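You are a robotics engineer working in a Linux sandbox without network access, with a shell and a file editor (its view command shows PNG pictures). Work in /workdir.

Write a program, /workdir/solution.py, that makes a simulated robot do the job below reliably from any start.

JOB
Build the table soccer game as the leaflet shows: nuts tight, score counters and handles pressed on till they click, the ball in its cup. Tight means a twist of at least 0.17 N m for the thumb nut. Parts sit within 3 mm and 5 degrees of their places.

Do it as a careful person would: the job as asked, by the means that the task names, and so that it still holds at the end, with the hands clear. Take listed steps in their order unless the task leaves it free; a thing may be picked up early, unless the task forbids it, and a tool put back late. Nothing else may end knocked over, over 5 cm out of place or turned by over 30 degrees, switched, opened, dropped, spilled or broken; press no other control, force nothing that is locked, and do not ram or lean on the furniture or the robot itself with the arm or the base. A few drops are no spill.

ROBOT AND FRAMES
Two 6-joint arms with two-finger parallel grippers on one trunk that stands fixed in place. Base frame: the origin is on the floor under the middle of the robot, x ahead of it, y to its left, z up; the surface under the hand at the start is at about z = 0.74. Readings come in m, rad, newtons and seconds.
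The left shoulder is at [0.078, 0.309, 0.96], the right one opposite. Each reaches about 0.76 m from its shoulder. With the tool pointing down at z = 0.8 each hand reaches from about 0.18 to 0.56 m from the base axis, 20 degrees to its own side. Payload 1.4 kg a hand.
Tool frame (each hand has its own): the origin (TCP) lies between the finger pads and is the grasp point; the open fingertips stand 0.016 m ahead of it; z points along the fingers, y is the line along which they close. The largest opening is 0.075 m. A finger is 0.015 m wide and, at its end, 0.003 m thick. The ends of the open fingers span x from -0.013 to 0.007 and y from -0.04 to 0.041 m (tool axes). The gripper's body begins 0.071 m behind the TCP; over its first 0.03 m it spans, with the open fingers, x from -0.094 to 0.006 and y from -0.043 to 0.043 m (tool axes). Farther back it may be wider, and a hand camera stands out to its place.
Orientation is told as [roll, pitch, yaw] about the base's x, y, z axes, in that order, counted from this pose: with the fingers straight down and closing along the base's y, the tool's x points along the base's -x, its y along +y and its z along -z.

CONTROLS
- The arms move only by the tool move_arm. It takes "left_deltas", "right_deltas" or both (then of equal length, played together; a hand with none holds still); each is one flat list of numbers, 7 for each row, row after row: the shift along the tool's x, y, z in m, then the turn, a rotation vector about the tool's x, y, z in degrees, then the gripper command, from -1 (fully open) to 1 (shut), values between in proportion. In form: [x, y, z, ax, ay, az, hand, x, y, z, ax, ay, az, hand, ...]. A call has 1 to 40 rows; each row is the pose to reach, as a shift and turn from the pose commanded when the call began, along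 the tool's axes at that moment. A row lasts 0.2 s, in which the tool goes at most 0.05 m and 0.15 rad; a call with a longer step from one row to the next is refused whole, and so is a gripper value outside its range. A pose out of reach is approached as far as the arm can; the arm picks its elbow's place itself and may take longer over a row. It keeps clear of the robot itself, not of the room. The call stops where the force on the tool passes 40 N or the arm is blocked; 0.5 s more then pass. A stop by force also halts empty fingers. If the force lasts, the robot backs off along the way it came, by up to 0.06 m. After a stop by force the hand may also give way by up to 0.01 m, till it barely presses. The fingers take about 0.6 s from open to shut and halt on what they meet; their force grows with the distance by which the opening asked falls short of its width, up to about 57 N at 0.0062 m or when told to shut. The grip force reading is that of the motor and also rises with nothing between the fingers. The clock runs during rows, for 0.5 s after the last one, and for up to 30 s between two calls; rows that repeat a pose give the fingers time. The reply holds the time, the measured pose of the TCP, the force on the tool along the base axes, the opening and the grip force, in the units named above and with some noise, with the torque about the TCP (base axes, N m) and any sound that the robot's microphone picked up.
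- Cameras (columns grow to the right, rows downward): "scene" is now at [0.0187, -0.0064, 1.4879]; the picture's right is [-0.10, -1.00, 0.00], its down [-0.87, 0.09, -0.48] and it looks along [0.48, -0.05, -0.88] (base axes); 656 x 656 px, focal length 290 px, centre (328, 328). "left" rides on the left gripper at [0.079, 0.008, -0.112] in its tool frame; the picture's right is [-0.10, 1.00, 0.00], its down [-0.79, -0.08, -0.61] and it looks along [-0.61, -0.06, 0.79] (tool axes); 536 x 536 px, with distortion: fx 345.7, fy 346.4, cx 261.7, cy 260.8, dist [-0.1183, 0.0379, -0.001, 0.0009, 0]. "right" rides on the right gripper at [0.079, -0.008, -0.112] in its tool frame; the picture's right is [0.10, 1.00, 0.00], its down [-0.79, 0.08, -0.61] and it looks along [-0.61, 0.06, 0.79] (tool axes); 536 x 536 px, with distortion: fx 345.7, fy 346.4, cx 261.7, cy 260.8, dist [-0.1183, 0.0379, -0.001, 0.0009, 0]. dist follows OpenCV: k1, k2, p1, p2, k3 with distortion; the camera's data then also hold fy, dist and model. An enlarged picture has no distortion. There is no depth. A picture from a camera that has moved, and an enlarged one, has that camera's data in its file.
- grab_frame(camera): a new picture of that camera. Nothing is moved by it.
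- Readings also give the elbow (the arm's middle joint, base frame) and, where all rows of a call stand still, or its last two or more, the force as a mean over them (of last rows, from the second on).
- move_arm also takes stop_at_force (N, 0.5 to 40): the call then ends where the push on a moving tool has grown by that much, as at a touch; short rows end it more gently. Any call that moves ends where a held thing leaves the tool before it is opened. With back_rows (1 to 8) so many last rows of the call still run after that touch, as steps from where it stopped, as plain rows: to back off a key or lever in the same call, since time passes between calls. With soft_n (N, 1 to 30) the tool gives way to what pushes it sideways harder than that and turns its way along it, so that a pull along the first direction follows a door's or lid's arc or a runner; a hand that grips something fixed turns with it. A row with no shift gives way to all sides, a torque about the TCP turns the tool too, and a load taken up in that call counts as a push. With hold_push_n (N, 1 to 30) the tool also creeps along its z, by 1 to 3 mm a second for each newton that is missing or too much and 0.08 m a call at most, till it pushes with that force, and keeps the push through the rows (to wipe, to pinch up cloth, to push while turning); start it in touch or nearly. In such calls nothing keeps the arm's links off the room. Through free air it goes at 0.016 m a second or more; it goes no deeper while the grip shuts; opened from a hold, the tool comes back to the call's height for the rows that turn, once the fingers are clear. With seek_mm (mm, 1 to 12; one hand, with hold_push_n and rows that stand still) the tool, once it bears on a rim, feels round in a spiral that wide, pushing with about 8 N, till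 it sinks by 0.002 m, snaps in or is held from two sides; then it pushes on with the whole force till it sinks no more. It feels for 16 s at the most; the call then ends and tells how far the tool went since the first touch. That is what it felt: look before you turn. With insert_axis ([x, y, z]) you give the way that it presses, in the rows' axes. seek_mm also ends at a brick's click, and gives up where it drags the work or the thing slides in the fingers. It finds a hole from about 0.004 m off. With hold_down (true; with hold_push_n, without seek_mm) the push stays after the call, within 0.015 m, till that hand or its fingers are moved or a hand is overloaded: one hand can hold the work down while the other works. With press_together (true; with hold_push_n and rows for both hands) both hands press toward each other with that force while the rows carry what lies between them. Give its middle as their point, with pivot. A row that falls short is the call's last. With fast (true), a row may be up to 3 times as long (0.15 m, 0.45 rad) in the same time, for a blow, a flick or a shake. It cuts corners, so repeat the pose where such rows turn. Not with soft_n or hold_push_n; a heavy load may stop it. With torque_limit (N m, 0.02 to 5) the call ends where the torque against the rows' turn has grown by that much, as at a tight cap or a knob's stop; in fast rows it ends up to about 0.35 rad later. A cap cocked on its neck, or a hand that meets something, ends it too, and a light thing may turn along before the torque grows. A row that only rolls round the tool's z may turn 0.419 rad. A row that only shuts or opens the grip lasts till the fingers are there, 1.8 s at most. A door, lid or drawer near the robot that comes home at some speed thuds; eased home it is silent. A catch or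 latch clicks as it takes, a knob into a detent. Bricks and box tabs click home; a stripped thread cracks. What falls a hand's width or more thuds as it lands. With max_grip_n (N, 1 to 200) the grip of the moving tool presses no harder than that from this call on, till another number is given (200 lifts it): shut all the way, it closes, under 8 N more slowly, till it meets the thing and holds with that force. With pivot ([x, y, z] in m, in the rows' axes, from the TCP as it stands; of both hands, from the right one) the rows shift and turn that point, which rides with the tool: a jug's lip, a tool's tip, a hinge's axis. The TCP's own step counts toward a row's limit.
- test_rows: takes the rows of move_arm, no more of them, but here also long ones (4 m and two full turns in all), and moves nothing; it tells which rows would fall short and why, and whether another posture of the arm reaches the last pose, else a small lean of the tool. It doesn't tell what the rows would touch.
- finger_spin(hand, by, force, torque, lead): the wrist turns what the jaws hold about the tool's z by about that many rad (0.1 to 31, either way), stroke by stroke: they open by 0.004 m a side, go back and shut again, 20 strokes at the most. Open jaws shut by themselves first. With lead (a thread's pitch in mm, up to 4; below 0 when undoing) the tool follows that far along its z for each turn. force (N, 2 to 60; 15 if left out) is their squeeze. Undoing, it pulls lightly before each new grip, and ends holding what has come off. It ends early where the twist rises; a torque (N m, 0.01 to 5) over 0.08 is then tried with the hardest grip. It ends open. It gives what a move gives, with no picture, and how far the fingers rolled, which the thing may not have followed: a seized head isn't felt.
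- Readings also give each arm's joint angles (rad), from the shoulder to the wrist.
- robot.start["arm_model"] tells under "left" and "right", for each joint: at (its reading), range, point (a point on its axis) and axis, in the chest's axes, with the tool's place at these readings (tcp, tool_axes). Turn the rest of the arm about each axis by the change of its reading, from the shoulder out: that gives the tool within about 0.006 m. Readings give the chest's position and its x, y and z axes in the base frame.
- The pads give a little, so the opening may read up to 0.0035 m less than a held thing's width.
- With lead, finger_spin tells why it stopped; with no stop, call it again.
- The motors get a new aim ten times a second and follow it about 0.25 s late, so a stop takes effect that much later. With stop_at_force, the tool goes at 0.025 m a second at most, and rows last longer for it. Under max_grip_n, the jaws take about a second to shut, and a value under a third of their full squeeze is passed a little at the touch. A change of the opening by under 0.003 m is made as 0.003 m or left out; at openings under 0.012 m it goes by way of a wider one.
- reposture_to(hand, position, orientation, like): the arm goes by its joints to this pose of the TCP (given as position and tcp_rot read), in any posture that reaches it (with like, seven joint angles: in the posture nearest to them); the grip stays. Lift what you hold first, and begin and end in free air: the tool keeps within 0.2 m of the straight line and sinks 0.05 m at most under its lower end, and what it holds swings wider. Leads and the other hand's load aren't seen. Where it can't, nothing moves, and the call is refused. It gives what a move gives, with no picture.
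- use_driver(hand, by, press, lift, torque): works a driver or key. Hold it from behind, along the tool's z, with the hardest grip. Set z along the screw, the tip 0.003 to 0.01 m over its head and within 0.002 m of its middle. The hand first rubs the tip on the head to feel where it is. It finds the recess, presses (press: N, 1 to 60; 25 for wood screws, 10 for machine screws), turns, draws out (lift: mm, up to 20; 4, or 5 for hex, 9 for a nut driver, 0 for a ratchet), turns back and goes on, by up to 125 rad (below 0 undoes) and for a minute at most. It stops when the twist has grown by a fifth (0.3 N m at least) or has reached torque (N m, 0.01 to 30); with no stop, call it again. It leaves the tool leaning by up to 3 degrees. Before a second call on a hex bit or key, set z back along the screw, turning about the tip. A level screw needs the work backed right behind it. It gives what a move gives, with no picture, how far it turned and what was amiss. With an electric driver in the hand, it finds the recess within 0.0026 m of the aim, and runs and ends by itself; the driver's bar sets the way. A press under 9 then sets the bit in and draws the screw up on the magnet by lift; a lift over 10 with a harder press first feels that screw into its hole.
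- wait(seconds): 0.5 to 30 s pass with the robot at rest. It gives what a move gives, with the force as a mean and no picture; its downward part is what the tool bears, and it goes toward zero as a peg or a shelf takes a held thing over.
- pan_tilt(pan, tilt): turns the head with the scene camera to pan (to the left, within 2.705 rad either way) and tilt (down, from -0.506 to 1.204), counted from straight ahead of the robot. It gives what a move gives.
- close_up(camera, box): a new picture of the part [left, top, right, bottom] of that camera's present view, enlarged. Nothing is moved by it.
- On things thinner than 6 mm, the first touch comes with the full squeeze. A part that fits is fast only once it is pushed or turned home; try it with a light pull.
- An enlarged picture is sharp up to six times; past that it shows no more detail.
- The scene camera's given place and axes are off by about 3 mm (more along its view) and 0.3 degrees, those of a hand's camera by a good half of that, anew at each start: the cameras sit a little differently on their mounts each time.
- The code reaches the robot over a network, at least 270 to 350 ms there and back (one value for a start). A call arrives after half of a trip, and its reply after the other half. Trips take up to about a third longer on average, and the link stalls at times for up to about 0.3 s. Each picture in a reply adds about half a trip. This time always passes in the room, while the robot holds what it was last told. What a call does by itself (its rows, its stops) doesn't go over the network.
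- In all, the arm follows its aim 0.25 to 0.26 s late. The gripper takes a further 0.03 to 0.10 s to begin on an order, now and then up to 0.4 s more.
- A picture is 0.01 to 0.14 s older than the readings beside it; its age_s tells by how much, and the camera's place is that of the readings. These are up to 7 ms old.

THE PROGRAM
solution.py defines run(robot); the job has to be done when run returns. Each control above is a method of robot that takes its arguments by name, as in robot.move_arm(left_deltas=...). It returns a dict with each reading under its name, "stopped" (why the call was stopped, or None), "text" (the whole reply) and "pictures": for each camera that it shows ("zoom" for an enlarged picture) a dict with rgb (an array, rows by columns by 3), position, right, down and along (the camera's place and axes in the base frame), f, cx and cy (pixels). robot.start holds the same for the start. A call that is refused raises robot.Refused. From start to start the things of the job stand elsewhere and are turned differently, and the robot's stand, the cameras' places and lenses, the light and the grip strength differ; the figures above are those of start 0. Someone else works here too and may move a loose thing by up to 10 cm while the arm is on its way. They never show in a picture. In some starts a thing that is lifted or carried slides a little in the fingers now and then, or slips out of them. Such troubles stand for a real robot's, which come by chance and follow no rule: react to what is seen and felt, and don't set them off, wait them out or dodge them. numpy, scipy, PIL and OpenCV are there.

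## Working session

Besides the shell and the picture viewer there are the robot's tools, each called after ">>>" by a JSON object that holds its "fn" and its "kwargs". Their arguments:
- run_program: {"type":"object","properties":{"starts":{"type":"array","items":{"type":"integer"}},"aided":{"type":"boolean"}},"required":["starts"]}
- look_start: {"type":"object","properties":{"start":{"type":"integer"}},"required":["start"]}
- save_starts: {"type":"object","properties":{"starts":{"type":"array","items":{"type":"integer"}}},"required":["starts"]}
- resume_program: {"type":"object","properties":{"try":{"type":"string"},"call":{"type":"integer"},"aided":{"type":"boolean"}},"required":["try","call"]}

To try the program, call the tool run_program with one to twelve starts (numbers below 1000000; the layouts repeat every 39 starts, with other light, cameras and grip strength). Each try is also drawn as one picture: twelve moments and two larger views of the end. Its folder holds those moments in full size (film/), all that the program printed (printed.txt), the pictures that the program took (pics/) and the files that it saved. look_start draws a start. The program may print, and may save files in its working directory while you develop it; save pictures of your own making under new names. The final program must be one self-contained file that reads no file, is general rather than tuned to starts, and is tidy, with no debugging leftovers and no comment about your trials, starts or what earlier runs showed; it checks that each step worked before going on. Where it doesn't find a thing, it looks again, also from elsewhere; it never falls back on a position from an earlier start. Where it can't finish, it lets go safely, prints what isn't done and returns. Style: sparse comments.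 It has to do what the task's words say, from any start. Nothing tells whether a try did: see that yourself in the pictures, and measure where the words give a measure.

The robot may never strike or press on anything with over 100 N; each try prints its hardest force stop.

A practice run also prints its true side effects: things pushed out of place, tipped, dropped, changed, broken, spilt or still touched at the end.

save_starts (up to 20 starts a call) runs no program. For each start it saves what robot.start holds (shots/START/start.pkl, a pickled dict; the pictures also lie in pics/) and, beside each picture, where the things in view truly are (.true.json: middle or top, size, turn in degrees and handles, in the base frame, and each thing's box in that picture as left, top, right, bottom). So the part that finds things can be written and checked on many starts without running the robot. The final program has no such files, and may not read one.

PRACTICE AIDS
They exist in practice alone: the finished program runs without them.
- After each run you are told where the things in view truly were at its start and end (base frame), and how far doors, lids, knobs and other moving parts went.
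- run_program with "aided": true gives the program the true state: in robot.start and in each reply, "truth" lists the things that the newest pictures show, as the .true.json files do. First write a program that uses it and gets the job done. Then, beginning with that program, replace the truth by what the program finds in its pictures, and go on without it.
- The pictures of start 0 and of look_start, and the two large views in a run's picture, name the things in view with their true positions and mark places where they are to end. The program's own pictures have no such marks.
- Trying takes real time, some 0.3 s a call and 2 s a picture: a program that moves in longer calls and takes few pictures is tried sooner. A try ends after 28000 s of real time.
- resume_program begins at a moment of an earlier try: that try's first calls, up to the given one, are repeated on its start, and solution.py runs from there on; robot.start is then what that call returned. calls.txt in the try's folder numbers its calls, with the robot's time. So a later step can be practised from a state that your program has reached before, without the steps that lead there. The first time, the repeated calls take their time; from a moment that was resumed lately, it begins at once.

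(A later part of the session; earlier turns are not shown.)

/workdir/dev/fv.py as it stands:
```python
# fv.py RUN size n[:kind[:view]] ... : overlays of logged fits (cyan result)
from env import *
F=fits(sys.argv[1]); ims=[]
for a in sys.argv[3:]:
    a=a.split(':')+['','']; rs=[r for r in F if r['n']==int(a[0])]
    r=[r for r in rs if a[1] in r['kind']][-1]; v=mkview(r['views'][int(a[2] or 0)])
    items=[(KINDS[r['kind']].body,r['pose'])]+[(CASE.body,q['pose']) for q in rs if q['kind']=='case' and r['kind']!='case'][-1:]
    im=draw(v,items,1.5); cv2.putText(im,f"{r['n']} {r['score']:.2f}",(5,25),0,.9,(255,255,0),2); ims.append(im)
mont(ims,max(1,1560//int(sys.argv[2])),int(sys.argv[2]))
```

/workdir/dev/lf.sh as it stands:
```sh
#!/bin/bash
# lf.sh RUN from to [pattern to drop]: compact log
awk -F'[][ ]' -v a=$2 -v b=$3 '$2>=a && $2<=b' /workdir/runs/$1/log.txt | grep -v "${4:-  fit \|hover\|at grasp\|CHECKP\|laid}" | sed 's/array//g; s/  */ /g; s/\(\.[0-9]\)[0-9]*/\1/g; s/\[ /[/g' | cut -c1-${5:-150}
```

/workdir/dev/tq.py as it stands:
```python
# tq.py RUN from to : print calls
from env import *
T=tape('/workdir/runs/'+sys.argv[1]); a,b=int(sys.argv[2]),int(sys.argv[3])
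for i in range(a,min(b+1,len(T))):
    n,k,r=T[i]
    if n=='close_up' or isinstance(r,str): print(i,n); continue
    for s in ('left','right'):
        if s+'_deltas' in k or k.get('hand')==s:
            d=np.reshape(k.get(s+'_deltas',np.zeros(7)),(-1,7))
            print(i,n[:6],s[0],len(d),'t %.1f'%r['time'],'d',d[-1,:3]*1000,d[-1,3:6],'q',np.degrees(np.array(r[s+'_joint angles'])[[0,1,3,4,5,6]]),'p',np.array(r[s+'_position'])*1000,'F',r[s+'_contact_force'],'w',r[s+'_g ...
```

```bash
cd /workdir/dev; export OMP_NUM_THREADS=1; ./lf.sh 041_start0 60 9999 "  fit \|hover\|at grasp\|CHECKP\|laid\|width\|press [1-9]\.\|press [1-9] \|found [^r]" | head -90
```

```text
[65 136s] found ring [499.9 -369.5] 0 0.3
[65 136s] found red score counter [631.5 19.7] 29 0.3
[65 136s] route red score counter 3 hops 18.0 left 92 checks [550. 105.] tilts 45.0 45.0
[79 171s] route red score counter 2 hops 11.9 left 24 checks [295. 15.] tilts 38.0 32.0
[96 206s] route red score counter 3 hops 14.2 left 124 checks [535. 105.] tilts 15.0 15.0
[98 213s] route red score counter 2 hops 12.6 left 24 checks [295. 15.] tilts 38.0 32.0
[110 240s] route red score counter 3 hops 13.4 left 142 checks [340. 255.] tilts 30.0 33.0
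[122 269s] route red score counter 2 hops 13.8 left 86 checks [295. 15.] tilts 38.0 32.0
[126 282s] found red score counter [501.8 91.6] 98 0.6
[126 282s] route red score counter 2 hops 11.4 left 24 checks [295. 15.] tilts 38.0 32.0
[193 433s] TROUBLE a red score counter was not found
[196 442s] route red score counter 2 hops 12.7 left 28 checks [295. 45.] tilts 30.0 33.0
[213 484s] route red score counter 1 hops 2.0 right 6 checks [359.3 -197.3 ] tilts 0.0 0.0
[228 518s] peck 0 sunk -3.7 track [0.1 0.9 0.5] off [-0.5 0.2 10.6 -0.3 0.2 0.0]
[231 524s] peck 7 sunk 5.0 track [0.5 0.4 -5.1] off [-0.4 0.0 2. 0.3 0.0 0.2]
[231 524s] slide 2.0 [-0.4 0.0 2. 0.3 0.0 0.2]
[237 533s] press 12 [(([-0.4, 0.8, -1.9]), [1.1, -1.5, 12.7])]
[238 535s] press 15 [(([-0.5, 1.2, -2.5]), [-1.4, -1.5, 14.1])]
[239 536s] heard snap
[239 536s] press 18 [(([-0.6 , 0.7, -3.6]), [-0.3, 0.0, 15.8])]
[245 542s] seated red score counter [-0.0 0.6 0.0 0.7 0.7 0.1] 0.9
[245 542s] DONE red score counter
[245 542s] stand blue score counter 1.6 [400. -250.] 12 [173436.1 0.2]
[245 542s] route case 1 hops 2.1 right 4 checks [400. -250.] tilts 0.0 0.0
[275 601s] case off [-3.1 0.0 0. 0. 0. -0.1 ]
[275 601s] route blue score counter 2 hops 12.5 left 22 checks [385. -105.] tilts 30.0 40.0
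[282 615s] route blue score counter 3 hops 13.6 left 22 checks [340. 255.] tilts 7.0 7.0
[296 650s] route blue score counter 2 hops 11.5 right 10 checks [475. -480.] tilts 38.0 32.0
[313 692s] route blue score counter 1 hops 3.4 right 6 checks [537.8 -220.8] tilts 0.0 0.0
[327 725s] peck 0 sunk -3.5 track [0.4 0.7 0.6] off [0.7 0.3 10.5 0.2 0.1 -0.0]
[330 730s] peck 7 sunk 4.8 track [-0.0 0.1 -4.7] off [-0.1 -0.1 2.1 -0.4 -0.4 0.0]
[330 730s] slide 2.2 [-0.1 -0.1 2.1 -0.4 -0.4 0.0]
[336 740s] heard snap
[336 740s] press 12.0 [(([-0.0, 0.8, -3.8]), [1.8, 0.0, 10.1])]
[342 746s] seated blue score counter [0.0 -0.4 0.0 -0.3 -0.2 -0. ] 0.9
[342 746s] DONE blue score counter
[342 746s] stand ball 5.5 [460. -30.] 12 [39.6 0. ]
[342 746s] route handle 1 hops 3.5 right 12 checks [295. -450.] tilts 0.0 0.0
[357 785s] route side rail 1 hops 5.0 right 10 checks [490. -495.] tilts 7.0 7.0
[371 817s] route handle 1 hops 4.6 left 24 checks [325. 120.] tilts 7.0 7.0
[386 853s] route handle 1 hops 4.6 left 38 checks [370. 195.] tilts 7.0 7.0
[400 886s] route handle 1 hops 4.6 right 24 checks [280. -525.] tilts 0.0 0.0
[416 926s] route goal 1 hops 4.8 left 20 checks [310. 285.] tilts 7.0 7.0
[431 963s] route case 1 hops 2.1 right 4 checks [460. -30.] tilts 7.0 7.0
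[466 1029s] case off [0.0 -0.7 0. 0. 0. 0.0]
[466 1029s] route ball 2 hops 7.9 right 11898 checks [520. 135.] tilts 45.0 45.0
[480 1067s] route ball 1 hops 2.4 left 98 checks [314.2 -131.4] tilts 0.0 0.0
[496 1110s] peck 0 sunk -2.8 track [0.8 0.6 -0.1] off [0.8 -0.4 2.7 0.0 0.1 -0.3]
[499 1115s] peck 2 sunk -0.7 track [-0.0 -0.9 0.4] off [0.0 -1.3 0.6 0.1 0.4 -0.1]
[499 1115s] slide 0.7 [0.0 -1.3 0.6 0.1 0.4 -0.1]
[504 1120s] seated ball [-0.0 0.2 -0.0 -2.5 0.8 -1.0] 0.6
[504 1120s] DONE ball
[511 1136s] END []
```

```bash
cd /workdir/dev; export OMP_NUM_THREADS=1; ./lf.sh 041_start15 60 9999 "  fit \|hover\|at grasp\|CHECKP\|laid\|width\|press [1-9]\.\|press [1-9] \|found [^rb]" | head -90
```

```text
[64 156s] towed [-0.4 -12.4 9.7 2.2 -0.3 -0.1]
[69 164s] found blue score counter [591.5 62.4] 172 0.5
[69 164s] tow blue score counter left [588.6 56.7 781.4] 15.0 [-46.8 52.0 0. ]
[74 184s] towed [-10.1 26.3 16.2 -4.9 -2.0 0.0]
[79 192s] found blue score counter [591.4 59.9] 171 0.4
[79 192s] tow blue score counter left [588.5 54.2 781.4] 15.0 [-60.2 66.8 0. ]
[84 208s] towed [-9.8 26.6 16.4 -5.0 -2.1 -0.0]
[89 217s] found blue score counter [591.7 59.5] 172 0.4
[89 217s] tow blue score counter left [588.8 53.7 781.4] 15.0 [-60.2 66.8 0. ]
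[94 233s] towed [-9.8 26.3 16.2 -4.9 -2.0 0.1]
[99 242s] found blue score counter [592.3 59.3] 172 0.4
[99 242s] tow blue score counter left [589.4 53.6 781.4] 15.0 [-60.2 66.8 0. ]
[104 258s] towed [-9.7 27.2 16.0 -5.3 -2.2 0.1]
[109 266s] found blue score counter [593.8 59.1] 172 0.4
[134 326s] found blue score counter [404.6 -153.5] 68 0.1
[138 336s] TROUBLE it cannot be brought to its place
[140 341s] stand blue score counter 1.5 [405. -200.] 168 [3.9 0.0]
[140 341s] route case 1 hops 2.1 right 4 checks [405. -200.] tilts 7.0 7.0
[170 402s] case off [1.6 0.7 0. 0. 0. -0.6 ]
[170 402s] tow blue score counter left [590.9 53.4 781.4] 15.0 [-60.2 66.8 0. ]
[176 425s] towed [-8.9 26.3 16.6 -4.9 -2.1 -0.0]
[181 433s] found blue score counter [595.0 58.7] 172 0.4
[181 433s] tow blue score counter left [592.1 53.0 781.4] 15.0 [-60.2 66.8 0. ]
[186 450s] towed [-10.1 27.1 16.4 -5.3 -2.3 0.0]
[191 459s] found blue score counter [595.4 58.9] 172 0.4
[191 459s] TROUBLE it cannot be brought to its place
[194 468s] stand blue score counter 1.8 [405. -220.] -165 [7.9 0.1]
[194 468s] route case 1 hops 2.0 right 4 checks [405. -220.] tilts 0.0 0.0
[222 524s] case off [1.7 2.3 0. 0. 0. -0.6]
[222 524s] tow blue score counter left [596.5 66.0 781.4] 21.0 [-60.2 66.8 0. ]
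[228 547s] towed [-12.2 -27.5 13.5 5.0 -2.5 -0.3]
[233 556s] found blue score counter [589.0 72.7 ] 172 0.5
[233 556s] tow blue score counter left [586.1 66.9 781.3] 15.0 [-46.8 52.0 0. ]
[238 576s] towed [-10.1 26.0 16.1 -5.0 -2.0 0.3]
[243 584s] found blue score counter [580.5 72.4] 171 0.5
[243 584s] TROUBLE it cannot be brought to its place
[246 593s] stand blue score counter 2.1 [430. -170.] -165 [4.0 0. ]
[246 593s] route case 1 hops 2.0 right 4 checks [430. -170.] tilts 0.0 0.0
[268 640s] case off [4.0 -0.7 0. 0. 0. -0.2]
[268 640s] route blue score counter 2 hops 10.2 left 10 checks [370. 90.] tilts 30.0 33.0
[285 681s] route blue score counter 1 hops 2.1 right 6 checks [286.6 -206.9] tilts 0.0 0.0
[300 717s] peck 0 sunk -2.1 track [-0.9 0.5 -1.5] off [0.9 0.8 9.1 0.1 -1.0 -0.4]
[303 723s] peck 7 sunk 4.6 track [0.2 0.5 -4.7] off [-0.3 -0.2 2.3 0.2 -0.5 -0.0]
[303 723s] slide 2.4 [-0.3 -0.2 2.3 0.2 -0.5 -0.0]
[309 734s] press 12 [(([0.2, -1.5, -0.4]), [-0.4, -0.8, 11.2])]
[310 735s] press 15 [(([0.0, -1.2, -0.7]), [0.1, -1.0, 14.4])]
[311 736s] press 18 [(([-0.0, -1.2, -0.9]), [-0.7, -1.3, 17.1])]
[312 738s] press 21 [(([-0.1, -1.7, -1.2]), [-1.3, -0.6, 19.7])]
[313 740s] press 24 [(([-0.5, -1.9, -1.5]), [-0.2, -1.0, 23.4])]
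[314 741s] press 27 [(([-2.5, -3. , -3.6 ]), [-0.2, 0.0, 24.7])]
[315 742s] heard snap
[315 742s] press 30 [(([-4.2, -3.5, -5.6]), [-0.7, -1.0, 28.5])]
[321 749s] seated blue score counter [0.1 -0.3 0.2 -0.4 -0.1 -0.2] 0.9
[321 749s] DONE blue score counter
[321 749s] stand red score counter 1.4 [390. -220.] -177 [90.3 0.1]
[321 749s] route case 1 hops 2.0 right 4 checks [390. -220.] tilts 0.0 0.0
[347 803s] case off [3.0 -1.0 0. 0. 0. -0.2]
[347 803s] tow red score counter left [632.0 100.5 771.0] 27.0 [-88.0 18.7 0. ]
[353 824s] towed [-3.3 4.2 1.1 -0.8 -0.6 -0.1]
[358 832s] found red score counter [535.3 132.0] -16 0.6
[358 832s] route red score counter 3 hops 13.8 left 14 checks [385. 90.] tilts 0.0 0.0
[372 867s] route red score counter 2 hops 11.1 right 10 checks [370. -495.] tilts 30.0 33.0
[389 910s] route red score counter 1 hops 3.1 right 6 checks [530.7 -212.2] tilts 0.0 0.0
[403 944s] peck 0 sunk -2.2 track [-0.6 1.4 -0.7] off [-0.5 0.7 9.2 0.3 0.0 -0.0]
[406 950s] peck 7 sunk 4.8 track [-0.2 -0.0 -4.6] off [0.0 -0.0 2.2 0.1 -0.0 -0.0]
[406 950s] slide 2.2 [0.0 -0.0 2.2 0.1 -0.0 -0.0]
[411 958s] heard snap
[417 965s] seated red score counter [0.1 -0.2 0.0 -0.2 0.1 -0.0] 0.9
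[417 965s] DONE red score counter
[417 965s] stand ball 4.7 [385. -220.] -177 [4.5 4.1]
[417 965s] route ball 1 hops 5.8 right 4818 checks [547.0 -143.0] tilts 15.0 15.0
[431 1003s] peck 0 sunk -5.0 track [0.0 0.2 1.8] off [-0.2 0.0 5. -0.4 -0.2 -0.1 ]
[434 1008s] peck 2 sunk 2.9 track [0.3 0.6 -2.3] off [0.7 -0.8 -2.9 -0.2 0.1 -0.1]
[434 1008s] slide -2.9 [0.7 -0.8 -2.9 -0.2 0.1 -0.1]
[439 1014s] seated ball [0.1 -0.2 -0.2 2.8 1.4 1.2] 0.9
[439 1014s] DONE ball
[446 1027s] END []
```

```bash
cd /workdir/dev; export OMP_NUM_THREADS=1; ./lf.sh 041_start0 65 213 "CHECKP\|fit case" | head -70; ./lf.sh 041_start15 50 75 "CHECKP\|found [^b]"
```

```text
[65 136s] found side rail [493.8 -418.8] 177 0.4
[65 136s] found handle [339.8 47.0] -1 0.4
[65 136s] found blue score counter [340.4 161.9] 8 0.4
[65 136s] found side rail [500.2 -58.2] 175 0.4
[65 136s] found ball [623.8 -370.4] 0 0.4
[65 136s] found ring [499.9 -369.5] 0 0.3
[65 136s] found handle [502.6 17.7 ] 0 0.3
[65 136s] found goal [364.9 -517.3] 71 0.3
[65 136s] found red score counter [631.5 19.7] 29 0.3
[65 136s] found handle [459.9 51.0] 7 0.3
[65 136s] found handle [383.0 18.9] -1 0.3
[65 136s] found thumb nut [292.4 187.8] 0 0.3
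[65 136s] found thumb nut [543.8 207.6 ] 0 0.3
[65 136s] found goal [290.9 -95.0] -177 0.3
[65 136s] found thumb nut [466.1 190.3] 0 0.2
[65 136s] found thumb nut [427.8 126.0] 0 0.2
[65 136s] route red score counter 3 hops 18.0 left 92 checks [550. 105.] tilts 45.0 45.0
[67 144s] fit red score counter [0.6 2.4 2.1 -0.0 -0.3 0.2] 0.8 = 0.8 0.5 163
[70 150s] fit red score counter [1.2 -0.1 2.2 -0.1 -0.4 0.0] 0.8 = 0.7 0.5 124
[70 150s] hover [1.5 -1.5 -2.2 0.3 0.0 0.0]
[71 156s] at grasp [-1.7 0.9 -0.8 0.0 -0.0 0.1]
[73 158s] width 24.0 23.7 [-1.6 1.4 -0.3 -0.2 -0.1 0.1]
[75 164s] fit red score counter [-2.1 0.2 -0.7 1.3 0.8 -0.0] 0.6 = 0.8 0.3 104
[75 164s] fit red score counter [-2.1 0.4 -0.6 1.3 0.8 -0.0] 0.6 = 0.8 0.3 104
[76 166s] laid [-0.9 -1.4 -2.0 0.5 0.2 -0.2]
[79 171s] route red score counter 2 hops 11.9 left 24 checks [295. 15.] tilts 38.0 32.0
[81 178s] fit red score counter [-0.3 -3.4 3. -0.1 0.1 0.4] 0.9 = 0.8 0.9 183
[84 184s] fit red score counter [0.0 0.1 0.2 0.1 -0.1 0.5] 0.8 = 0.7 0.9 162
[84 184s] hover [0.1 -1.7 -2.3 0.7 0.5 0.3 ]
[86 188s] fit red score counter [-0.0 -0.2 0.0 0.0 -0.0 0.5 ] 0.8 = 0.8 0.9 162
[86 188s] hover [-0.2 -1.9 -1.0 0.7 0.3 0.4]
[88 192s] fit red score counter [-0.1 -0.1 -0.0 0.0 0.0 0.2] 0.9 = 0.8 0.9 163
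[88 192s] hover [-1.0 -0.5 0.4 0.2 0.4 0.2]
[89 198s] at grasp [0.0 -1.4 -1.5 -0.0 0.0 -0.4 ]
[93 202s] width 3.6 70.8 [0.2 -2.8 -1.9 0.3 0.1 -0.1]
[96 206s] route red score counter 3 hops 14.2 left 124 checks [535. 105.] tilts 15.0 15.0
[98 213s] fit red score counter [-0.4 1.1 -3.6 -0.5 0.1 -0.1] 0.4 = 0.3 0.3 89
[98 213s] fit red score counter [-0.3 8.5 -3.6 -0.5 0.1 0.2] 0.5 = 0.4 0.4 108
[98 213s] route red score counter 2 hops 12.6 left 24 checks [295. 15.] tilts 38.0 32.0
[100 220s] fit red score counter [-0.4 -2.6 2.1 -0.3 0.1 -0.1] 0.3 = 0.4 0.2 103
[100 220s] fit red score counter [-0.7 -0.4 2.1 -0.2 0.2 -0.0] 0.5 = 0.4 0.4 99
[103 225s] fit red score counter [0.8 -0.3 0.2 0.1 0.0 0.1] 0.4 = 0.4 0.3 90
[103 225s] fit red score counter [0.0 -2.1 0.3 0.1 0.1 -0.3 ] 0.3 = 0.4 0.2 91
[103 225s] hover [-1.7 -0.6 -0.1 -0.1 0.2 -0.3]
[104 232s] at grasp [0.6 -1.3 -1.4 -0.0 0.3 -0.0]
[107 236s] width 3.6 70.8 [0.8 -1.2 -1.0 -0.1 0.3 -0.3]
[110 240s] route red score counter 3 hops 13.4 left 142 checks [340. 255.] tilts 30.0 33.0
[112 250s] fit red score counter [-1.5 -0.3 0.1 0.6 -0.1 0.0] 0.4 = 0.3 0.5 69
[115 255s] fit red score counter [1.2 -0.5 1.9 0.9 -0.3 -0.4] 0.4 = 0.2 0.5 58
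[115 255s] hover [-0.9 0.3 -1.7 -0.2 -0.4 -0.7]
[116 261s] at grasp [-0.6 0.6 -1.5 -0.2 -0.2 -0.0]
[119 265s] width 0.0 70.8 [1.1 -0.1 -0.4 -0.0 -0.0 -0.0]
[122 269s] route red score counter 2 hops 13.8 left 86 checks [295. 15.] tilts 38.0 32.0
[124 278s] fit red score counter [0.0 1.8 2.5 -1.3 0.1 0.0] 0.1 = 0.0 0.0 19
[124 278s] fit red score counter [0.3 5.7 -6.1 -9.5 0.7 -0.0] 0.2 = 0.3 0.1 70
[126 282s] found red score counter [501.8 91.6] 98 0.6
[126 282s] route red score counter 2 hops 11.4 left 24 checks [295. 15.] tilts 38.0 32.0
[128 290s] fit red score counter [0.2 -0.1 1.1 0.4 0.4 0.4] 0.9 = 0.8 0.9 195
[131 296s] fit red score counter [0.0 -0.8 1.6 -0.1 -0.3 -0.2] 0.8 = 0.8 0.8 163
[131 296s] hover [0.0 1.1 -0.0 0.2 -0.4 0.1]
[133 300s] fit red score counter [-0.2 -0.1 0.1 0.3 -0.2 0.1] 0.9 = 0.8 0.8 161
[133 300s] hover [1.5 0.1 -0.7 -0.5 -0.4 0.1]
[134 306s] at grasp [-2.3 0.7 -3.3 -0.2 0.0 0.1]
[193 433s] TROUBLE a red score counter was not found
[196 442s] route red score counter 2 hops 12.7 left 28 checks [295. 45.] tilts 30.0 33.0
[199 453s] fit red score counter [-0.3 0.9 -2.4 -0.7 0.7 0.3] 0.9 = 0.8 0.9 197
[202 459s] fit red score counter [0.3 -1.0 1.4 -0.1 -0.0 0.0] 0.8 = 0.8 0.8 164
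[202 459s] hover [-0.3 2.3 -1.9 -0.3 -0.2 0.3]
[204 463s] fit red score counter [-0.1 -0.0 0.1 0.0 -0.0 -0.0] 0.8 = 0.7 0.8 158
[204 463s] hover [0.9 -0.1 -0.1 -0.2 -0.4 0.2]
[59 133s] found ball [418.8 -351.2] 0 0.3
[59 133s] found blue score counter [553.7 120.2 ] -8 0.1
[59 133s] tow blue score counter left [565.6 124.6 770.5] 15.0 [-30. 0. 0.]
[61 148s] fit blue score counter [0.1 1.3 1.2 -1.6 0.0 0.0] 0.0 = 0.0 0.0 4
[61 148s] fit blue score counter [0.0 1.4 1.2 -1.7 -0. 0.0] 0.0 = 0.0 0.0 4
[64 156s] towed [-0.4 -12.4 9.7 2.2 -0.3 -0.1]
[69 164s] found blue score counter [591.5 62.4] 172 0.5
[69 164s] tow blue score counter left [588.6 56.7 781.4] 15.0 [-46.8 52.0 0. ]
[71 174s] fit blue score counter [0.7 3.7 0.3 -0.1 0.5 -0.5] 0.9 = 0.8 0.8 133
[74 184s] towed [-10.1 26.3 16.2 -4.9 -2.0 0.0]
```

```bash
cd /workdir/dev; export OMP_NUM_THREADS=1; python3 fv.py 041_start0 520 88:counter:0 98:counter:0 133:counter:0; ./lf.sh 041_start3 68 9999 "  fit \|hover\|at grasp\|CHECKP\|laid\|width\|peck 0\|slide" 130 | head -120
```

```text
[76 166s] TEST DROP goal table [541.3 -422.5 868.2]
[77 168s] heard thud
[77 168s] TROUBLE test drop
[84 176s] found goal [434.9 -428.8] 54 0.8
[86 183s] tow goal right [725.5 -237.1 796.7] 39.0 [-153.7 -111.6 0. ]
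[92 209s] towed [-1.6 -3. 0.5 0.6 -0.4 0.2]
[97 218s] found goal [837.4 -267.6] 175 0.1
[97 218s] tow goal right [433.2 -423.3 786.2] 15.0 [-24.2 -17.6 0. ]
[102 232s] towed [-0.7 -2.2 -0.0 0.5 -0.3 0.1]
[107 239s] found goal [410.4 -444.8] 54 0.6
[107 239s] tow goal right [408.7 -439.5 786.2] 15.0 [-30. 0. 0.]
[112 253s] towed [1.5 -3.7 -0.3 0.9 -0.0 0.2]
[117 261s] found goal [378.9 -443.6] 54 0.5
[117 261s] tow goal right [373.9 -446.3 786.2] 15.0 [30. 0. 0.]
[122 277s] towed [-2.9 -4.0 1.8 0.9 -0.9 -0.3]
[127 285s] found goal [414.5 -446.6] 54 0.5
[127 285s] tow goal right [412.8 -441.3 786.2] 15.0 [-30. 0. 0.]
[132 302s] towed [0.4 -4.1 -0.8 1.3 0.2 -0.2 ]
[137 310s] found goal [381.4 -441.2] 55 0.6
[137 310s] TROUBLE it cannot be brought to its place
[139 314s] stand goal 1.4 [460. -130.] 15 [7.9 0. ]
[139 314s] route case 1 hops 2.2 right 4 checks [460. -130.] tilts 7.0 7.0
[167 372s] case off [0.6 -2.5 0. 0. 0. -0.2]
[167 372s] tow goal right [376.3 -443.8 786.2] 15.0 [29.3 -6.2 0. ]
[172 387s] towed [-0.9 -3.1 1.1 1.0 -0.5 -0.2]
[177 395s] found goal [415.5 -451.8] 55 0.5
[177 395s] tow goal right [410.5 -454.4 786.2] 15.0 [-29.3 6.2 0. ]
[182 408s] towed [1.3 5.2 -0.8 -1.0 0.3 0.0]
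[187 416s] found goal [383.5 -443.8] 55 0.5
[187 416s] TROUBLE it cannot be brought to its place
[189 423s] stand goal 1.9 [490. -100.] 15 [3.9 0.0]
[189 423s] route handle 1 hops 4.6 right 48 checks [400. -315.] tilts 15.0 15.0
[203 458s] route case 1 hops 2.2 right 4 checks [490. -100.] tilts 7.0 7.0
[224 503s] case off [0.5 1.4 0. 0. 0. -0.2]
[224 503s] tow goal right [378.5 -446.4 786.2] 15.0 [30. 0. 0.]
[229 520s] towed [-2.9 -3.8 1.6 0.9 -0.4 -0.3]
[234 528s] found goal [417.9 -446.6 ] 56 0.4
[234 528s] tow goal right [416.2 -441.2 786.2] 15.0 [-30. 0. 0.]
[239 545s] towed [0.7 -4.2 -0.3 1.0 0.1 -0.1 ]
[244 553s] found goal [385.5 -440.2] 56 0.7
[244 553s] TROUBLE it cannot be brought to its place
[246 558s] stand goal 2.0 [470. -80.] 33 [7.9 0.0]
[246 558s] route handle 1 hops 5.7 left 10 checks [370. 240.] tilts 15.0 15.0
[261 600s] route case 1 hops 2.3 right 4 checks [470. -80.] tilts 7.0 7.0
[287 656s] case off [1.5 -3.1 0. 0. 0. 0.2]
[287 656s] tow goal right [380.5 -442.8 786.2] 15.0 [29.3 -6.2 0. ]
[292 670s] towed [-1.4 -5.0 2.1 1.2 -0.5 -0.2]
[297 678s] found goal [421.1 -451.3] 56 0.5
[297 678s] tow goal right [416.1 -453.8 786.2] 15.0 [-29.3 6.2 0. ]
[302 692s] towed [1.9 5.5 -0.6 -1.3 0.4 0.0]
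[307 699s] found goal [389.3 -444.4 ] 56 0.5
[307 699s] TROUBLE it cannot be brought to its place
[309 706s] stand goal 1.2 [465. -120.] 33 [3.9 0.1]
[309 706s] route case 1 hops 2.1 left 4 checks [465. -120.] tilts 0.0 0.0
[332 768s] case off [-3.4 1.1 0. 0. 0. 0.4]
[332 768s] tow goal right [384.3 -447.0 786.2] 15.0 [30. 0. 0.]
[337 783s] towed [-3.8 -5.3 2.2 1.2 -0.6 -0.5]
[342 791s] found goal [429.4 -446.7] 57 0.4
[342 791s] tow goal right [427.7 -441.3 786.2] 15.0 [-30. 0. 0.]
[347 808s] towed [1.0 -5.0 -0.6 1.2 0.0 0.2]
[352 816s] found goal [398.5 -439.1] 57 0.6
[352 816s] TROUBLE it cannot be brought to its place
[354 821s] stand goal 1.9 [495. -100.] 36 [4.0 0.5]
[354 821s] route case 1 hops 2.2 right 4 checks [495. -100.] tilts 7.0 7.0
[376 871s] case off [-1.6 1.4 0. 0. 0. -0.1]
[376 871s] tow goal right [396.8 -433.7 786.2] 15.0 [-29.3 -6.2 0. ]
[382 892s] towed [-0.0 -3.9 -0.3 0.7 -0.0 0.3]
[387 900s] found goal [370.4 -445.3] 58 0.5
[387 900s] tow goal right [365.4 -448.0 786.2] 15.0 [30. 0. 0.]
[392 917s] towed [-2.0 -4.7 1.8 1.2 -0.8 -0.3]
[397 925s] found goal [406.7 -449.6] 58 0.5
[397 925s] TROUBLE it cannot be brought to its place
[397 925s] GAVE UP the goal could not be fitted
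[399 932s] route red attack rod 1 hops 5.4 left 4 checks [521.0 -78.6] tilts 25.0 25.0
[409 960s] TEST DROP red attack rod table [515.1 508.2 880.7]
[410 961s] heard thud
[410 961s] TROUBLE test drop
[416 968s] found red attack rod [535.9 512.2] 91 0.2
[422 984s] found red attack rod [528.3 511.6] 91 0.1
[428 1000s] found red attack rod [532.2 513.1] 91 0.2
[434 1016s] found red attack rod [516.5 512.1 ] 91 0.2
[441 1038s] route red attack rod 1 hops 6.0 left 4 checks [520.8 -78.9] tilts 27.0 25.0
[451 1068s] TEST DROP red attack rod case [497.4 -80.4 883.8]
[452 1070s] TROUBLE test drop
[460 1084s] found red attack rod [495.7 -80.5 ] 47 0.3
[466 1099s] stand red attack rod 1.7 [455. -100.] 21 [4.3 0.0]
[466 1099s] route case 1 hops 2.7 right 40 checks [455. -100.] tilts 0.0 0.0
[491 1152s] case off [0.5 -1.9 0. 0. 0. -0.5 ]
[491 1152s] route red attack rod 1 hops 3.2 right 4 checks [488.0 -89.7 ] tilts 8.0 0.0
[511 1197s] peck 8 sunk 6.4 track [-0.1 1.2 -5.9 ] off [-0.0 1.9 0.5 0.1 0.5 0.1]
[516 1203s] seated red attack rod [-0.3 2.1 0.0 -0.1 0.9 0.2] 0.8
[516 1203s] DONE red attack rod
[516 1203s] route red defense rod 1 hops 3.5 left 4 checks [360.9 -134.8] tilts 15.0 15.0
[540 1261s] peck 8 sunk -1.5 track [0.3 0.6 -9.1] off [1.1 3.9 8.5 -14.2 -0.2 1.2]
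[543 1270s] peck 8 sunk -90.1 track [5.2 -9.3 71.7 ] off [3.0 -17.0 97.0 -26.2 -6.1 0.2]
[546 1280s] peck 8 sunk -79.2 track [3.9 -6.0 63.6] off [1.8 -9.3 86.1 -23.4 -5.7 0.0]
[549 1289s] peck 8 sunk -74.2 track [2.7 -4.8 59.6] off [1.8 -8.4 81.2 -22.7 -5.4 0.1]
[552 1299s] peck 8 sunk -68.9 track [1.4 -3.5 55.0] off [-0.9 -5.9 75.8 -21.4 -5.2 -0. ]
[555 1308s] peck 8 sunk -66.2 track [1.8 -2.1 52.9] off [2.4 -4.2 73.1 -20.8 -5.2 -0.0]
[558 1318s] peck 8 sunk -72.0 track [0.6 -1.5 57.6] off [0.2 -6.5 79.0 -21.9 -5.1 0.0]
[561 1327s] peck 8 sunk -61.4 track [0.8 -1.0 49.1] off [0.4 -1.3 68.4 -19.8 -4.8 0.0]
[564 1336s] peck 8 sunk -68.4 track [0.7 -0.9 54.4 ] off [2.7 -4.3 75.4 -21.0 -5.3 0.1]
[567 1346s] peck 8 sunk -63.6 track [0.5 -1.4 50.9] off [-1.4 -4.7 70.6 -20.5 -5.0 0.0]
[570 1355s] peck 8 sunk -65.0 track [0.5 -1.0 51.8] off [1.3 -1.4 71.9 -20.0 -4.9 -0.0]
[573 1365s] peck 8 sunk -69.4 track [-0.4 0.1 55.7] off [0.8 -4.4 76.3 -21.2 -5.1 0.1 ]
[576 1374s] peck 8 sunk -60.6 track [1.0 -0.4 48.2] off [-1.2 -1.2 67.6 -19.4 -4.6 0.1]
[579 1383s] peck 8 sunk -62.0 track [-0.3 0.1 48.9] off [3.0 -1.5 68.9 -20.1 -4.8 0.2 ]
[582 1392s] TROUBLE it did not go in
[593 1420s] route red defense rod 1 hops 4.5 right 8 checks [362.8 -136.1] tilts 7.0 7.0
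[612 1465s] peck 8 sunk 6.8 track [0.3 0.6 -6.8] off [-0.2 0.9 0.1 -0.0 0.1 0.4 ]
[617 1471s] seated red defense rod [-0.2 1.2 -0.3 -0.2 0.9 0.0] 0.7
[617 1471s] DONE red defense rod
[617 1471s] route side rail 1 hops 2.2 right 6 checks [486.9 -184.0] tilts 7.0 7.0
[617 1471s] route side rail 3 hops 15.6 left 306 checks [520. 270.] tilts 7.0 7.0
[619 1478s] route side rail 1 hops 2.2 right 6 checks [486.9 -184.0] tilts 7.0 7.0
[619 1478s] route side rail 3 hops 14.3 left 220 checks [505. 210.] tilts 7.0 7.0
[628 1502s] TEST DROP side rail case [460.3 -103.9 853.7]
[629 1504s] TROUBLE test drop
[633 1508s] found side rail [499.4 -62.2 ] 45 0.1
[639 1524s] route side rail 3 hops 12.4 left 104 checks [490. 255.] tilts 7.0 7.0
```

View /tmp/m.png

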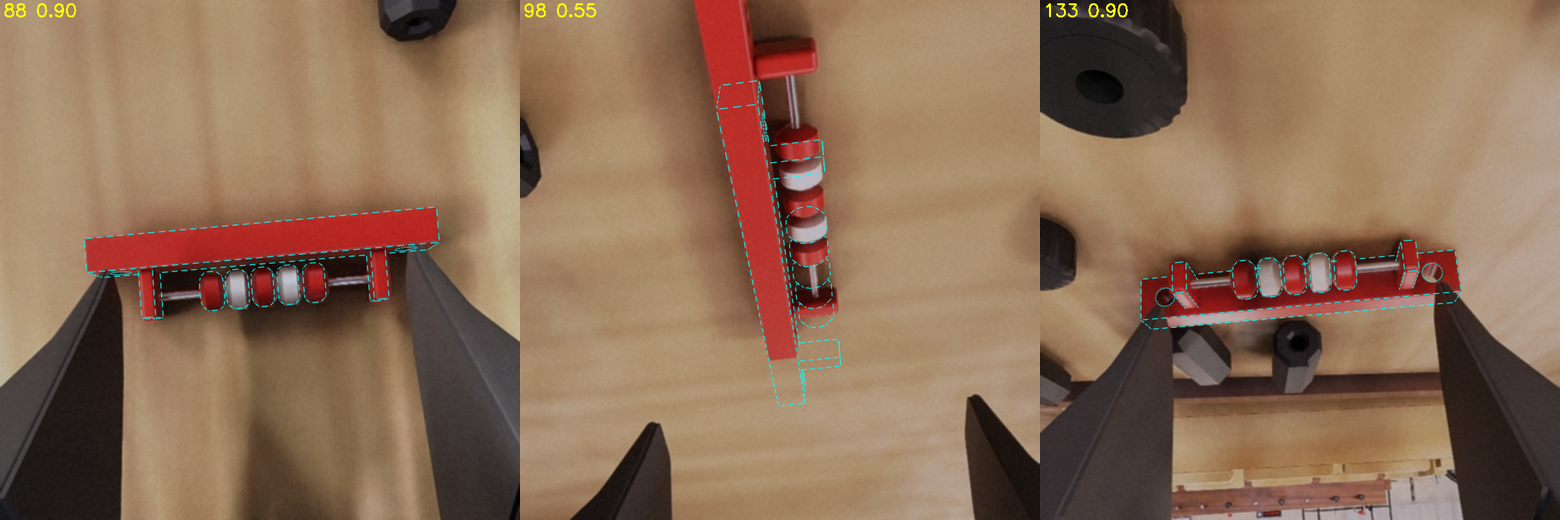

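```bash
cd /workdir/dev; export OMP_NUM_THREADS=1; ./lf.sh 041_start5 68 9999 "  fit \|hover\|at grasp\|CHECKP\|laid\|peck\|slide\|press\|poke\|seated" 130 | head -130
```

```text
[73 174s] width 23.9 24.6 [1.6 0.3 0.7 0.0 0.1 -0.1 ]
[79 189s] route blue score counter 1 hops 4.6 right 12 checks [385. -390.] tilts 7.0 7.0
[87 210s] width 22.5 23.7 [0.3 -0.2 -0.1 0.1 0.1 0.1]
[93 223s] route case 1 hops 2.0 right 4 checks [435. -120.] tilts 0.0 0.0
[102 248s] width 11.9 15.0 [-0.2 -0. -0.9 0.0 0.0 -0.0]
[119 273s] case off [0.4 -1.4 0. 0. 0. -0.2]
[119 273s] route red attack rod 1 hops 5.4 left 4 checks [468.6 -112.6] tilts 25.0 25.0
[129 297s] width 10.3 10.0 [0.8 -0.2 0.4 0.0 0.1 -0.0]
[146 325s] DONE red attack rod
[146 325s] route red defense rod 1 hops 3.5 left 4 checks [343.1 -148.3] tilts 15.0 15.0
[154 348s] width 10.3 10.0 [0.7 0.1 1.0 0.1 0.3 0.0]
[171 376s] DONE red defense rod
[171 376s] route blue defense rod 2 hops 11.3 left 8 checks [407.9 -133.0] tilts 15.0 15.0
[179 399s] width 10.3 10.0 [0.3 0.4 -0.0 0.0 0.4 -0.4]
[196 427s] route blue defense rod 1 hops 5.9 right 4 checks [536.7 -98.2] tilts 22.0 22.0
[205 455s] width 10.3 10.0 [-0.8 0.9 2.4 -0.2 0.0 0.0]
[220 481s] DONE blue defense rod
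[220 481s] route blue attack rod 2 hops 7.4 left 8 checks [403.8 -129.6] tilts 15.0 15.0
[229 506s] width 10.3 10.0 [0.9 -0.1 0.6 0.0 0.1 -0.0]
[246 533s] route blue attack rod 1 hops 2.3 right 4 checks [407.2 -132.6 ] tilts 1.0 0.0
[255 560s] width 10.3 10.0 [0.7 -0.0 2.0 0.0 0.1 -0.0]
[270 586s] DONE blue attack rod
[270 586s] route side rail 1 hops 2.1 right 6 checks [459.6 -206.6] tilts 0.0 0.0
[270 586s] route side rail 2 hops 7.2 left 16 checks [280. 165.] tilts 15.0 15.0
[278 609s] width 16.9 18.0 [0.2 0.2 0.5 0.1 -0.0 0.0]
[293 632s] DONE side rail
[293 632s] route side rail 1 hops 4.3 left 12 checks [413.9 -36.1] tilts 15.0 15.0
[302 656s] width 16.9 18.0 [1.1 1.1 2.0 -0.2 -0.0 -0.2]
[303 658s] STOPPED move_arm stopped in row 6 (left hand): the held thing left the tool; the commanded pose is now the measured one
[305 660s] TROUBLE the side rail was dropped
[311 667s] found side rail [585.0 215.7] 177 0.2
[314 676s] route side rail 1 hops 3.2 left 12 checks [414.9 -35.5] tilts 15.0 15.0
[323 701s] width 16.7 18.0 [-2.0 -0.0 -2.8 0.0 -0.0 0.0]
[324 704s] STOPPED move_arm stopped in row 7 (left hand): the held thing left the tool; the commanded pose is now the measured one
[326 706s] TROUBLE the side rail was dropped
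[332 713s] found side rail [565.0 218.0] 177 0.2
[335 722s] stand side rail 2.8 [485. -130.] 15 [4. 0.0]
[335 722s] route goal 1 hops 3.4 right 10 checks [280. -465.] tilts 0.0 0.0
[345 755s] width 29.5 30.0 [-0.9 -0.6 2.1 0.5 -0.3 -0.9]
[351 770s] route case 1 hops 2.9 right 48 checks [485. -130.] tilts 15.0 15.0
[360 795s] width 15.7 15.0 [-1.3 -0.8 -0.3 0.2 -0.2 -0.5]
[373 818s] case off [-0.5 4.0 0. 0. 0. 1.5]
[373 818s] route side rail 1 hops 4.2 left 12 checks [458.1 -40.9 ] tilts 7.0 7.0
[382 843s] width 0.0 18.0 [-0.9 1.0 0.3 -0.2 0.0 -0.1]
[385 847s] route side rail 1 hops 4.5 left 24 checks [458.1 -40.9 ] tilts 25.0 25.0
[387 852s] route side rail 1 hops 4.5 left 24 checks [458.1 -40.9 ] tilts 25.0 25.0
[395 870s] width 16.9 18.0 [0.4 0.3 0.5 -0.1 0.3 -0.2]
[434 936s] TROUBLE it did not go in
[445 961s] route side rail 1 hops 4.2 left 12 checks [458.5 -40.6] tilts 7.0 7.0
[452 978s] found side rail [664.3 193.1] 165 0.4
[452 978s] route side rail 1 hops 5.7 left 12 checks [458.5 -40.6] tilts 25.0 25.0
[460 998s] width 16.9 18.0 [0.3 0.2 1.2 -0.2 0.0 -0.1]
[478 1028s] DONE side rail
[478 1028s] route thumb nut 1 hops 2.0 right 50 checks [331.8 -80.7] tilts 0.0 0.0
[478 1028s] route thumb nut 2 hops 7.4 left 54 checks [265. -45.] tilts 45.0 45.0
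[478 1028s] route thumb nut 1 hops 2.1 left 50 checks [331.8 -80.7] tilts 0.0 0.0
[478 1028s] route thumb nut 1 hops 2.1 left 50 checks [331.8 -80.7] tilts 0.0 0.0
[489 1061s] width 23.9 24.6 [0.0 -0.1 2.2 0.2 -0.1 -0.9 ]
[490 1066s] TEST DROP thumb nut case [405.2 -92.7 855.1]
[491 1067s] TROUBLE test drop
[496 1074s] found thumb nut [404.7 -93.7] 0 0.3
[502 1085s] route thumb nut 2 hops 7.4 left 54 checks [265. -45.] tilts 45.0 45.0
[502 1085s] route thumb nut 1 hops 2.1 left 50 checks [332.2 -78.1] tilts 0.0 0.0
[502 1085s] route thumb nut 1 hops 2.1 left 50 checks [332.2 -78.1] tilts 0.0 0.0
[511 1114s] width 24.1 24.6 [0.2 1.5 1.7 -0.6 -0.1 -0.2]
[528 1140s] DONE thumb nut
[528 1140s] route red score counter 3 hops 13.6 left 18 checks [325. 180.] tilts 25.0 25.0
[536 1160s] width 22.7 23.7 [-0.2 2.4 2.1 -0.5 0.0 0.0]
[537 1164s] STOPPED move_arm stopped in row 19 (left hand): the held thing left the tool; the commanded pose is now the measured o
[537 1164s] heard thud
[539 1166s] TROUBLE the red score counter was dropped
[545 1173s] found red score counter [328.2 180.3] -139 0.5
[548 1182s] route red score counter 2 hops 10.0 right 14 checks [415. -465.] tilts 30.0 33.0
[558 1208s] width 70.7 70.8 [-0.5 -0.6 -0.3 -0.5 -0.4 0.3]
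[564 1222s] route red score counter 1 hops 2.0 right 6 checks [345.5 -166.0] tilts 0.0 0.0
[574 1248s] width 12.8 13.8 [-1.5 -0.5 -0.3 0.1 0.1 -0.1 ]
[575 1254s] TEST DROP red score counter case [419.9 -134.9 845.5]
[576 1256s] TROUBLE test drop
[580 1260s] found red score counter [427.6 -129.2 ] -2 0.1
[586 1272s] stand red score counter 2.0 [460. -70.] 18 [4. 0.]
[586 1272s] route case 1 hops 2.9 right 40 checks [460. -70.] tilts 15.0 15.0
[595 1303s] width 15.7 15.0 [-2.9 0.1 -1.9 -0.1 -0.1 -0.0]
[609 1323s] case off [2.9 -1.7 0. 0. 0. -0.9]
[609 1323s] TROUBLE it cannot be brought to its place
[611 1326s] stand red score counter 2.1 [425. -100.] 18 [3.9 0.0]
[611 1326s] route case 1 hops 2.9 right 48 checks [425. -100.] tilts 15.0 15.0
[620 1353s] width 15.7 15.0 [-1.1 0.3 -0.1 -0.2 -0.2 0.1]
[633 1374s] case off [10.1 1.6 0. 0. 0. -0.5]
[633 1374s] TROUBLE it cannot be brought to its place
[635 1378s] stand red score counter 2.2 [440. -140.] 12 [8.0 0.0]
[635 1378s] route case 1 hops 2.9 right 52 checks [440. -140.] tilts 15.0 15.0
[644 1408s] width 15.7 15.0 [-1.3 0.3 1.1 -0.0 -0.2 0.2]
[658 1431s] case off [1.6 1.1 0. 0. 0. 0.2]
[658 1431s] TROUBLE it cannot be brought to its place
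[660 1434s] stand red score counter 2.2 [505. -70.] 0 [4.0 0. ]
[660 1434s] route handle 1 hops 3.8 right 8 checks [385. -465.] tilts 0.0 0.0
[668 1455s] width 19.0 20.0 [2.1 0.2 0.7 -0.0 0.0 -0.2]
[675 1474s] route case 1 hops 2.9 right 32 checks [505. -70.] tilts 15.0 15.0
[684 1502s] width 15.7 15.0 [-1.1 0.2 0.7 -0.0 -0.0 0.1]
[703 1530s] case off [-0.5 -0.7 0. 0. 0. 1.4]
[703 1530s] TROUBLE it cannot be brought to its place
[705 1533s] stand red score counter 1.5 [480. -50.] -3 [4. 0.2]
[705 1533s] route case 1 hops 2.9 right 32 checks [480. -50.] tilts 15.0 15.0
[716 1563s] width 15.7 15.0 [-0.7 0.5 1.1 0.1 -0.1 0.1]
[729 1585s] case off [9.5 -6.5 0. 0. 0. -2.1]
[729 1585s] TROUBLE it cannot be brought to its place
[729 1585s] GAVE UP the red score counter could not be fitted
[731 1588s] stand handle of the red defense rod 2.6 [460. -30.] 0 [1.8 0.1 ]
[731 1588s] route handle 1 hops 4.8 left 42 checks [250. -225.] tilts 25.0 25.0
[740 1615s] width 19.3 20.0 [1.5 0.6 0.5 -0.0 0.3 -0.2]
[746 1628s] route handle 1 hops 4.2 left 10 checks [265. 165.] tilts 0.0 0.0
[754 1652s] width 19.3 20.0 [-0.7 0.2 0.5 -0.2 -0.1 -0.1 ]
[760 1668s] route case 1 hops 2.9 right 40 checks [460. -30.] tilts 15.0 15.0
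[770 1697s] width 15.7 15.0 [-1.8 0.5 0.3 -0.2 -0.2 0.1]
[783 1719s] case off [10.5 -5.1 0. 0. 0. -2.0]
[783 1719s] route handle 2 hops 4.5 right 18 checks [250. -45.] tilts 0.0 0.0
[783 1719s] route handle 1 hops 2.2 left 8 checks [375.8 114.3] tilts 7.0 7.0
[783 1719s] route handle 2 hops 4.5 right 12 checks [250. -105.] tilts 0.0 0.0
[783 1719s] route handle 1 hops 2.7 left 12 checks [375.8 114.3] tilts 7.0 7.0
[786 1731s] face handle 1.0 True
[786 1731s] route handle 2 hops 4.5 right 18 checks [250. -90.] tilts 0.0 0.0
[786 1731s] route handle 1 hops 2.3 left 4 checks [375.8 114.3] tilts 0.0 0.0
[786 1731s] route handle 2 hops 4.5 right 12 checks [250. -90.] tilts 0.0 0.0
[786 1731s] route handle 1 hops 2.7 left 12 checks [375.8 114.3] tilts 7.0 7.0
[794 1754s] width 19.3 20.0 [1.1 0.1 -0.5 0.1 0.4 -0.3]
[812 1786s] DONE handle of the red defense rod
[812 1786s] stand ball 0.2 [460. -30.] 12 [2.0 0. ]
[812 1786s] route case 1 hops 2.9 right 48 checks [460. -30.] tilts 15.0 15.0
[824 1821s] width 15.7 15.0 [-0.6 0.2 0.9 -0.3 -0.4 0.0]
[838 1842s] case off [15.1 -1.5 0. 0. 0. -1.9 ]
```

```bash
cd /workdir/dev; export OMP_NUM_THREADS=1; ./lf.sh 041_start5 293 326 "CHECKP" 130; python3 tq.py 041_start5 301 305 | cut -c1-200;python3 tq.py 041_start5 323 325 | cut -c1-200; python3 tq.py 041_start5 535 538 | cut -c1-200;  python3 fv.py 041_start5 520 295:rail 299:rail 316:rail 376:rail 379:rail 533:counter; grep -i "slip\|slid\|drop" ../runs/041_start5/*.txt | grep -v log.txt | head
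```

```text
[293 632s] fit case [0.0 -1.2 0.5 -0.1 0.0 -0.0] 0.9 = 0.9 0.9 518
[293 632s] fit side rail [-0. 0.1 -1.0 -0.6 0.5 0.3] 0.8 = 0.8 0.5 150
[293 632s] fit side rail [-0. 0.1 -1.5 -0.9 1.2 0.4] 0.8 = 0.8 0.6 152
[293 632s] seated side rail [-0. 0.1 -1.0 -0.6 0.5 0.3] 0.8
[293 632s] DONE side rail
[293 632s] route side rail 1 hops 4.3 left 12 checks [413.9 -36.1] tilts 15.0 15.0
[296 641s] fit side rail [-0.1 2.1 -0.9 -0.0 -0.1 -0.8] 0.9 = 0.8 0.8 119
[299 648s] fit side rail [-0.7 -3.8 -0.1 0.0 -0.2 0.4 ] 0.9 = 0.8 0.7 103
[299 648s] hover [0.2 -2.2 -2.1 0.1 -0.4 0.5]
[300 654s] at grasp [1.1 0.1 0.8 0.0 0.0 -0.2]
[302 656s] width 16.9 18.0 [1.1 1.1 2.0 -0.2 -0.0 -0.2]
[303 658s] STOPPED move_arm stopped in row 6 (left hand): the held thing left the tool; the commanded pose is now the measured one
[305 660s] TROUBLE the side rail was dropped
[311 667s] found side rail [585.0 215.7] 177 0.2
[314 676s] fit case [1.2 0.4 -0.1 0.0 0.1 0.1] 0.9 = 0.9 0.9 782
[314 676s] route side rail 1 hops 3.2 left 12 checks [414.9 -35.5] tilts 15.0 15.0
[317 687s] fit side rail [0. 0.6 -0.8 -0.0 0.2 -0.0] 0.9 = 0.8 0.9 90
[320 693s] fit side rail [0.0 -3.1 0.3 0.0 -0.3 0.3] 0.8 = 0.7 0.6 78
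[320 693s] hover [2.1 -2.5 1.1 -0.0 -0.0 0.2]
[321 699s] at grasp [-2.0 0.1 -2.9 0.0 -0.0 0.0]
[323 701s] width 16.7 18.0 [-2.0 -0.0 -2.8 0.0 -0.0 0.0]
[324 704s] STOPPED move_arm stopped in row 7 (left hand): the held thing left the tool; the commanded pose is now the measured one
[326 706s] TROUBLE the side rail was dropped
301 move_a l 1 t 655.1 d [-2.   -1.51 -3.56] [ 0.27 -0.4   0.19] q [ 8.71 60.39 64.23 42.   91.62  4.53] p [552.6 226.3 756.3] F [-1.0, -0.5, 0.3] w 0.0169 {'max_grip_n': 57}
302 move_a l 1 t 656.2 d [0. 0. 0.] [0. 0. 0.] q [ 8.71 60.39 64.23 42.   91.62  4.53] p [552.6 226.3 756.3] F [-0.6, 0.1, 1.3] w 0.0169 
303 move_a l 27 t 657.9 d [ 169.41 -286.46 -134.48] [ -5.73  -0.8  -17.16] q [ 8.88 53.69 51.39 61.59 91.67  4.81] p [551.8 223.8 865.9] F [1.6, 0.4, -1.4] w 0.0 
304 move_a l 1 t 659.0 d [0. 0. 0.] [0. 0. 0.] q [ 8.88 53.8  51.39 61.59 91.62  4.81] p [551.2 224.1 865.4] F [-0.3, 0.0, -0.2] w 0.0 
305 move_a l 1 t 660.0 d [0. 0. 0.] [0. 0. 0.] q [ 8.88 53.8  51.39 61.59 91.62  4.81] p [551.2 224.1 865.4] F [-0.3, -0.4, 0.1] w 0.0 
323 move_a l 1 t 700.8 d [0. 0. 0.] [0. 0. 0.] q [ 8.19 66.92 49.9  49.5  91.5   4.53] p [577.3 226.  762.3] F [-1.9, -0.6, 0.2] w 0.0167 
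324 move_a l 19 t 703.5 d [ 127.63 -264.77 -127.28] [ -5.55  -0.26 -16.76] q [10.6  57.7  42.28 66.81 92.3   7.62] p [558.8 208.  873.6] F [0.8, -0.2, 0.3] w 0.0 
325 move_a l 1 t 704.5 d [0. 0. 0.] [0. 0. 0.] q [10.6  57.7  42.28 66.81 92.3   7.62] p [558.8 208.1 873.7] F [-0.2, -0.2, -0.3] w 0.0 
535 move_a l 1 t 1158.5 d [-2.16 -2.03 -4.23] [ 0.6  -0.19  0.13] q [ 24.41  68.53  48.3   47.1  106.23  42.11] p [566.   90.5 758.8] F [-3.8, 2.3, 0.4] w 0.0227 {'max_grip_n': 50}
536 move_a l 1 t 1159.5 d [0. 0. 0.] [0. 0. 0.] q [ 24.41  68.53  48.3   47.1  106.23  42.11] p [566.2  90.6 758.9] F [-3.2, 0.1, 0.1] w 0.0227 
537 move_a l 25 t 1164.2 d [190.84 176.45 -94.  ] [26.94  0.19 60.16] q [ 23.09  -2.98 136.71  24.01  81.02 -20.28] p [311.1 181.4 858.8] F [0.4, -0.2, 1.8] w 0.0 
538 move_a l 1 t 1165.2 d [0. 0. 0.] [0. 0. 0.] q [ 23.09  -2.98 136.71  24.01  81.07 -20.28] p [311.2 181.1 859. ] F [0.1, -0.9, 0.4] w 0.0 
../runs/041_start5/printed.txt:side rail: the side rail was dropped
../runs/041_start5/printed.txt:side rail: the side rail was dropped
../runs/041_start5/printed.txt:thumb nut: test drop
../runs/041_start5/printed.txt:red score counter: the red score counter was dropped
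../runs/041_start5/printed.txt:red score counter: test drop
../runs/041_start5/printed.txt:ball: test drop
../runs/041_start5/printed.txt:  File "solution.py", line 2433, in _droppingTraceback (most recent call last):
  File "/workdir/dev/fv.py", line 6, in <module>
    r=[r for r in rs if a[1] in r['kind']][-1]; v=mkview(r['views'][int(a[2] or 0)])
      ~~~~~~~~~~~~~~~~~~~~~~~~~~~~~~~~~~~~^^^^
IndexError: list index out of range
```

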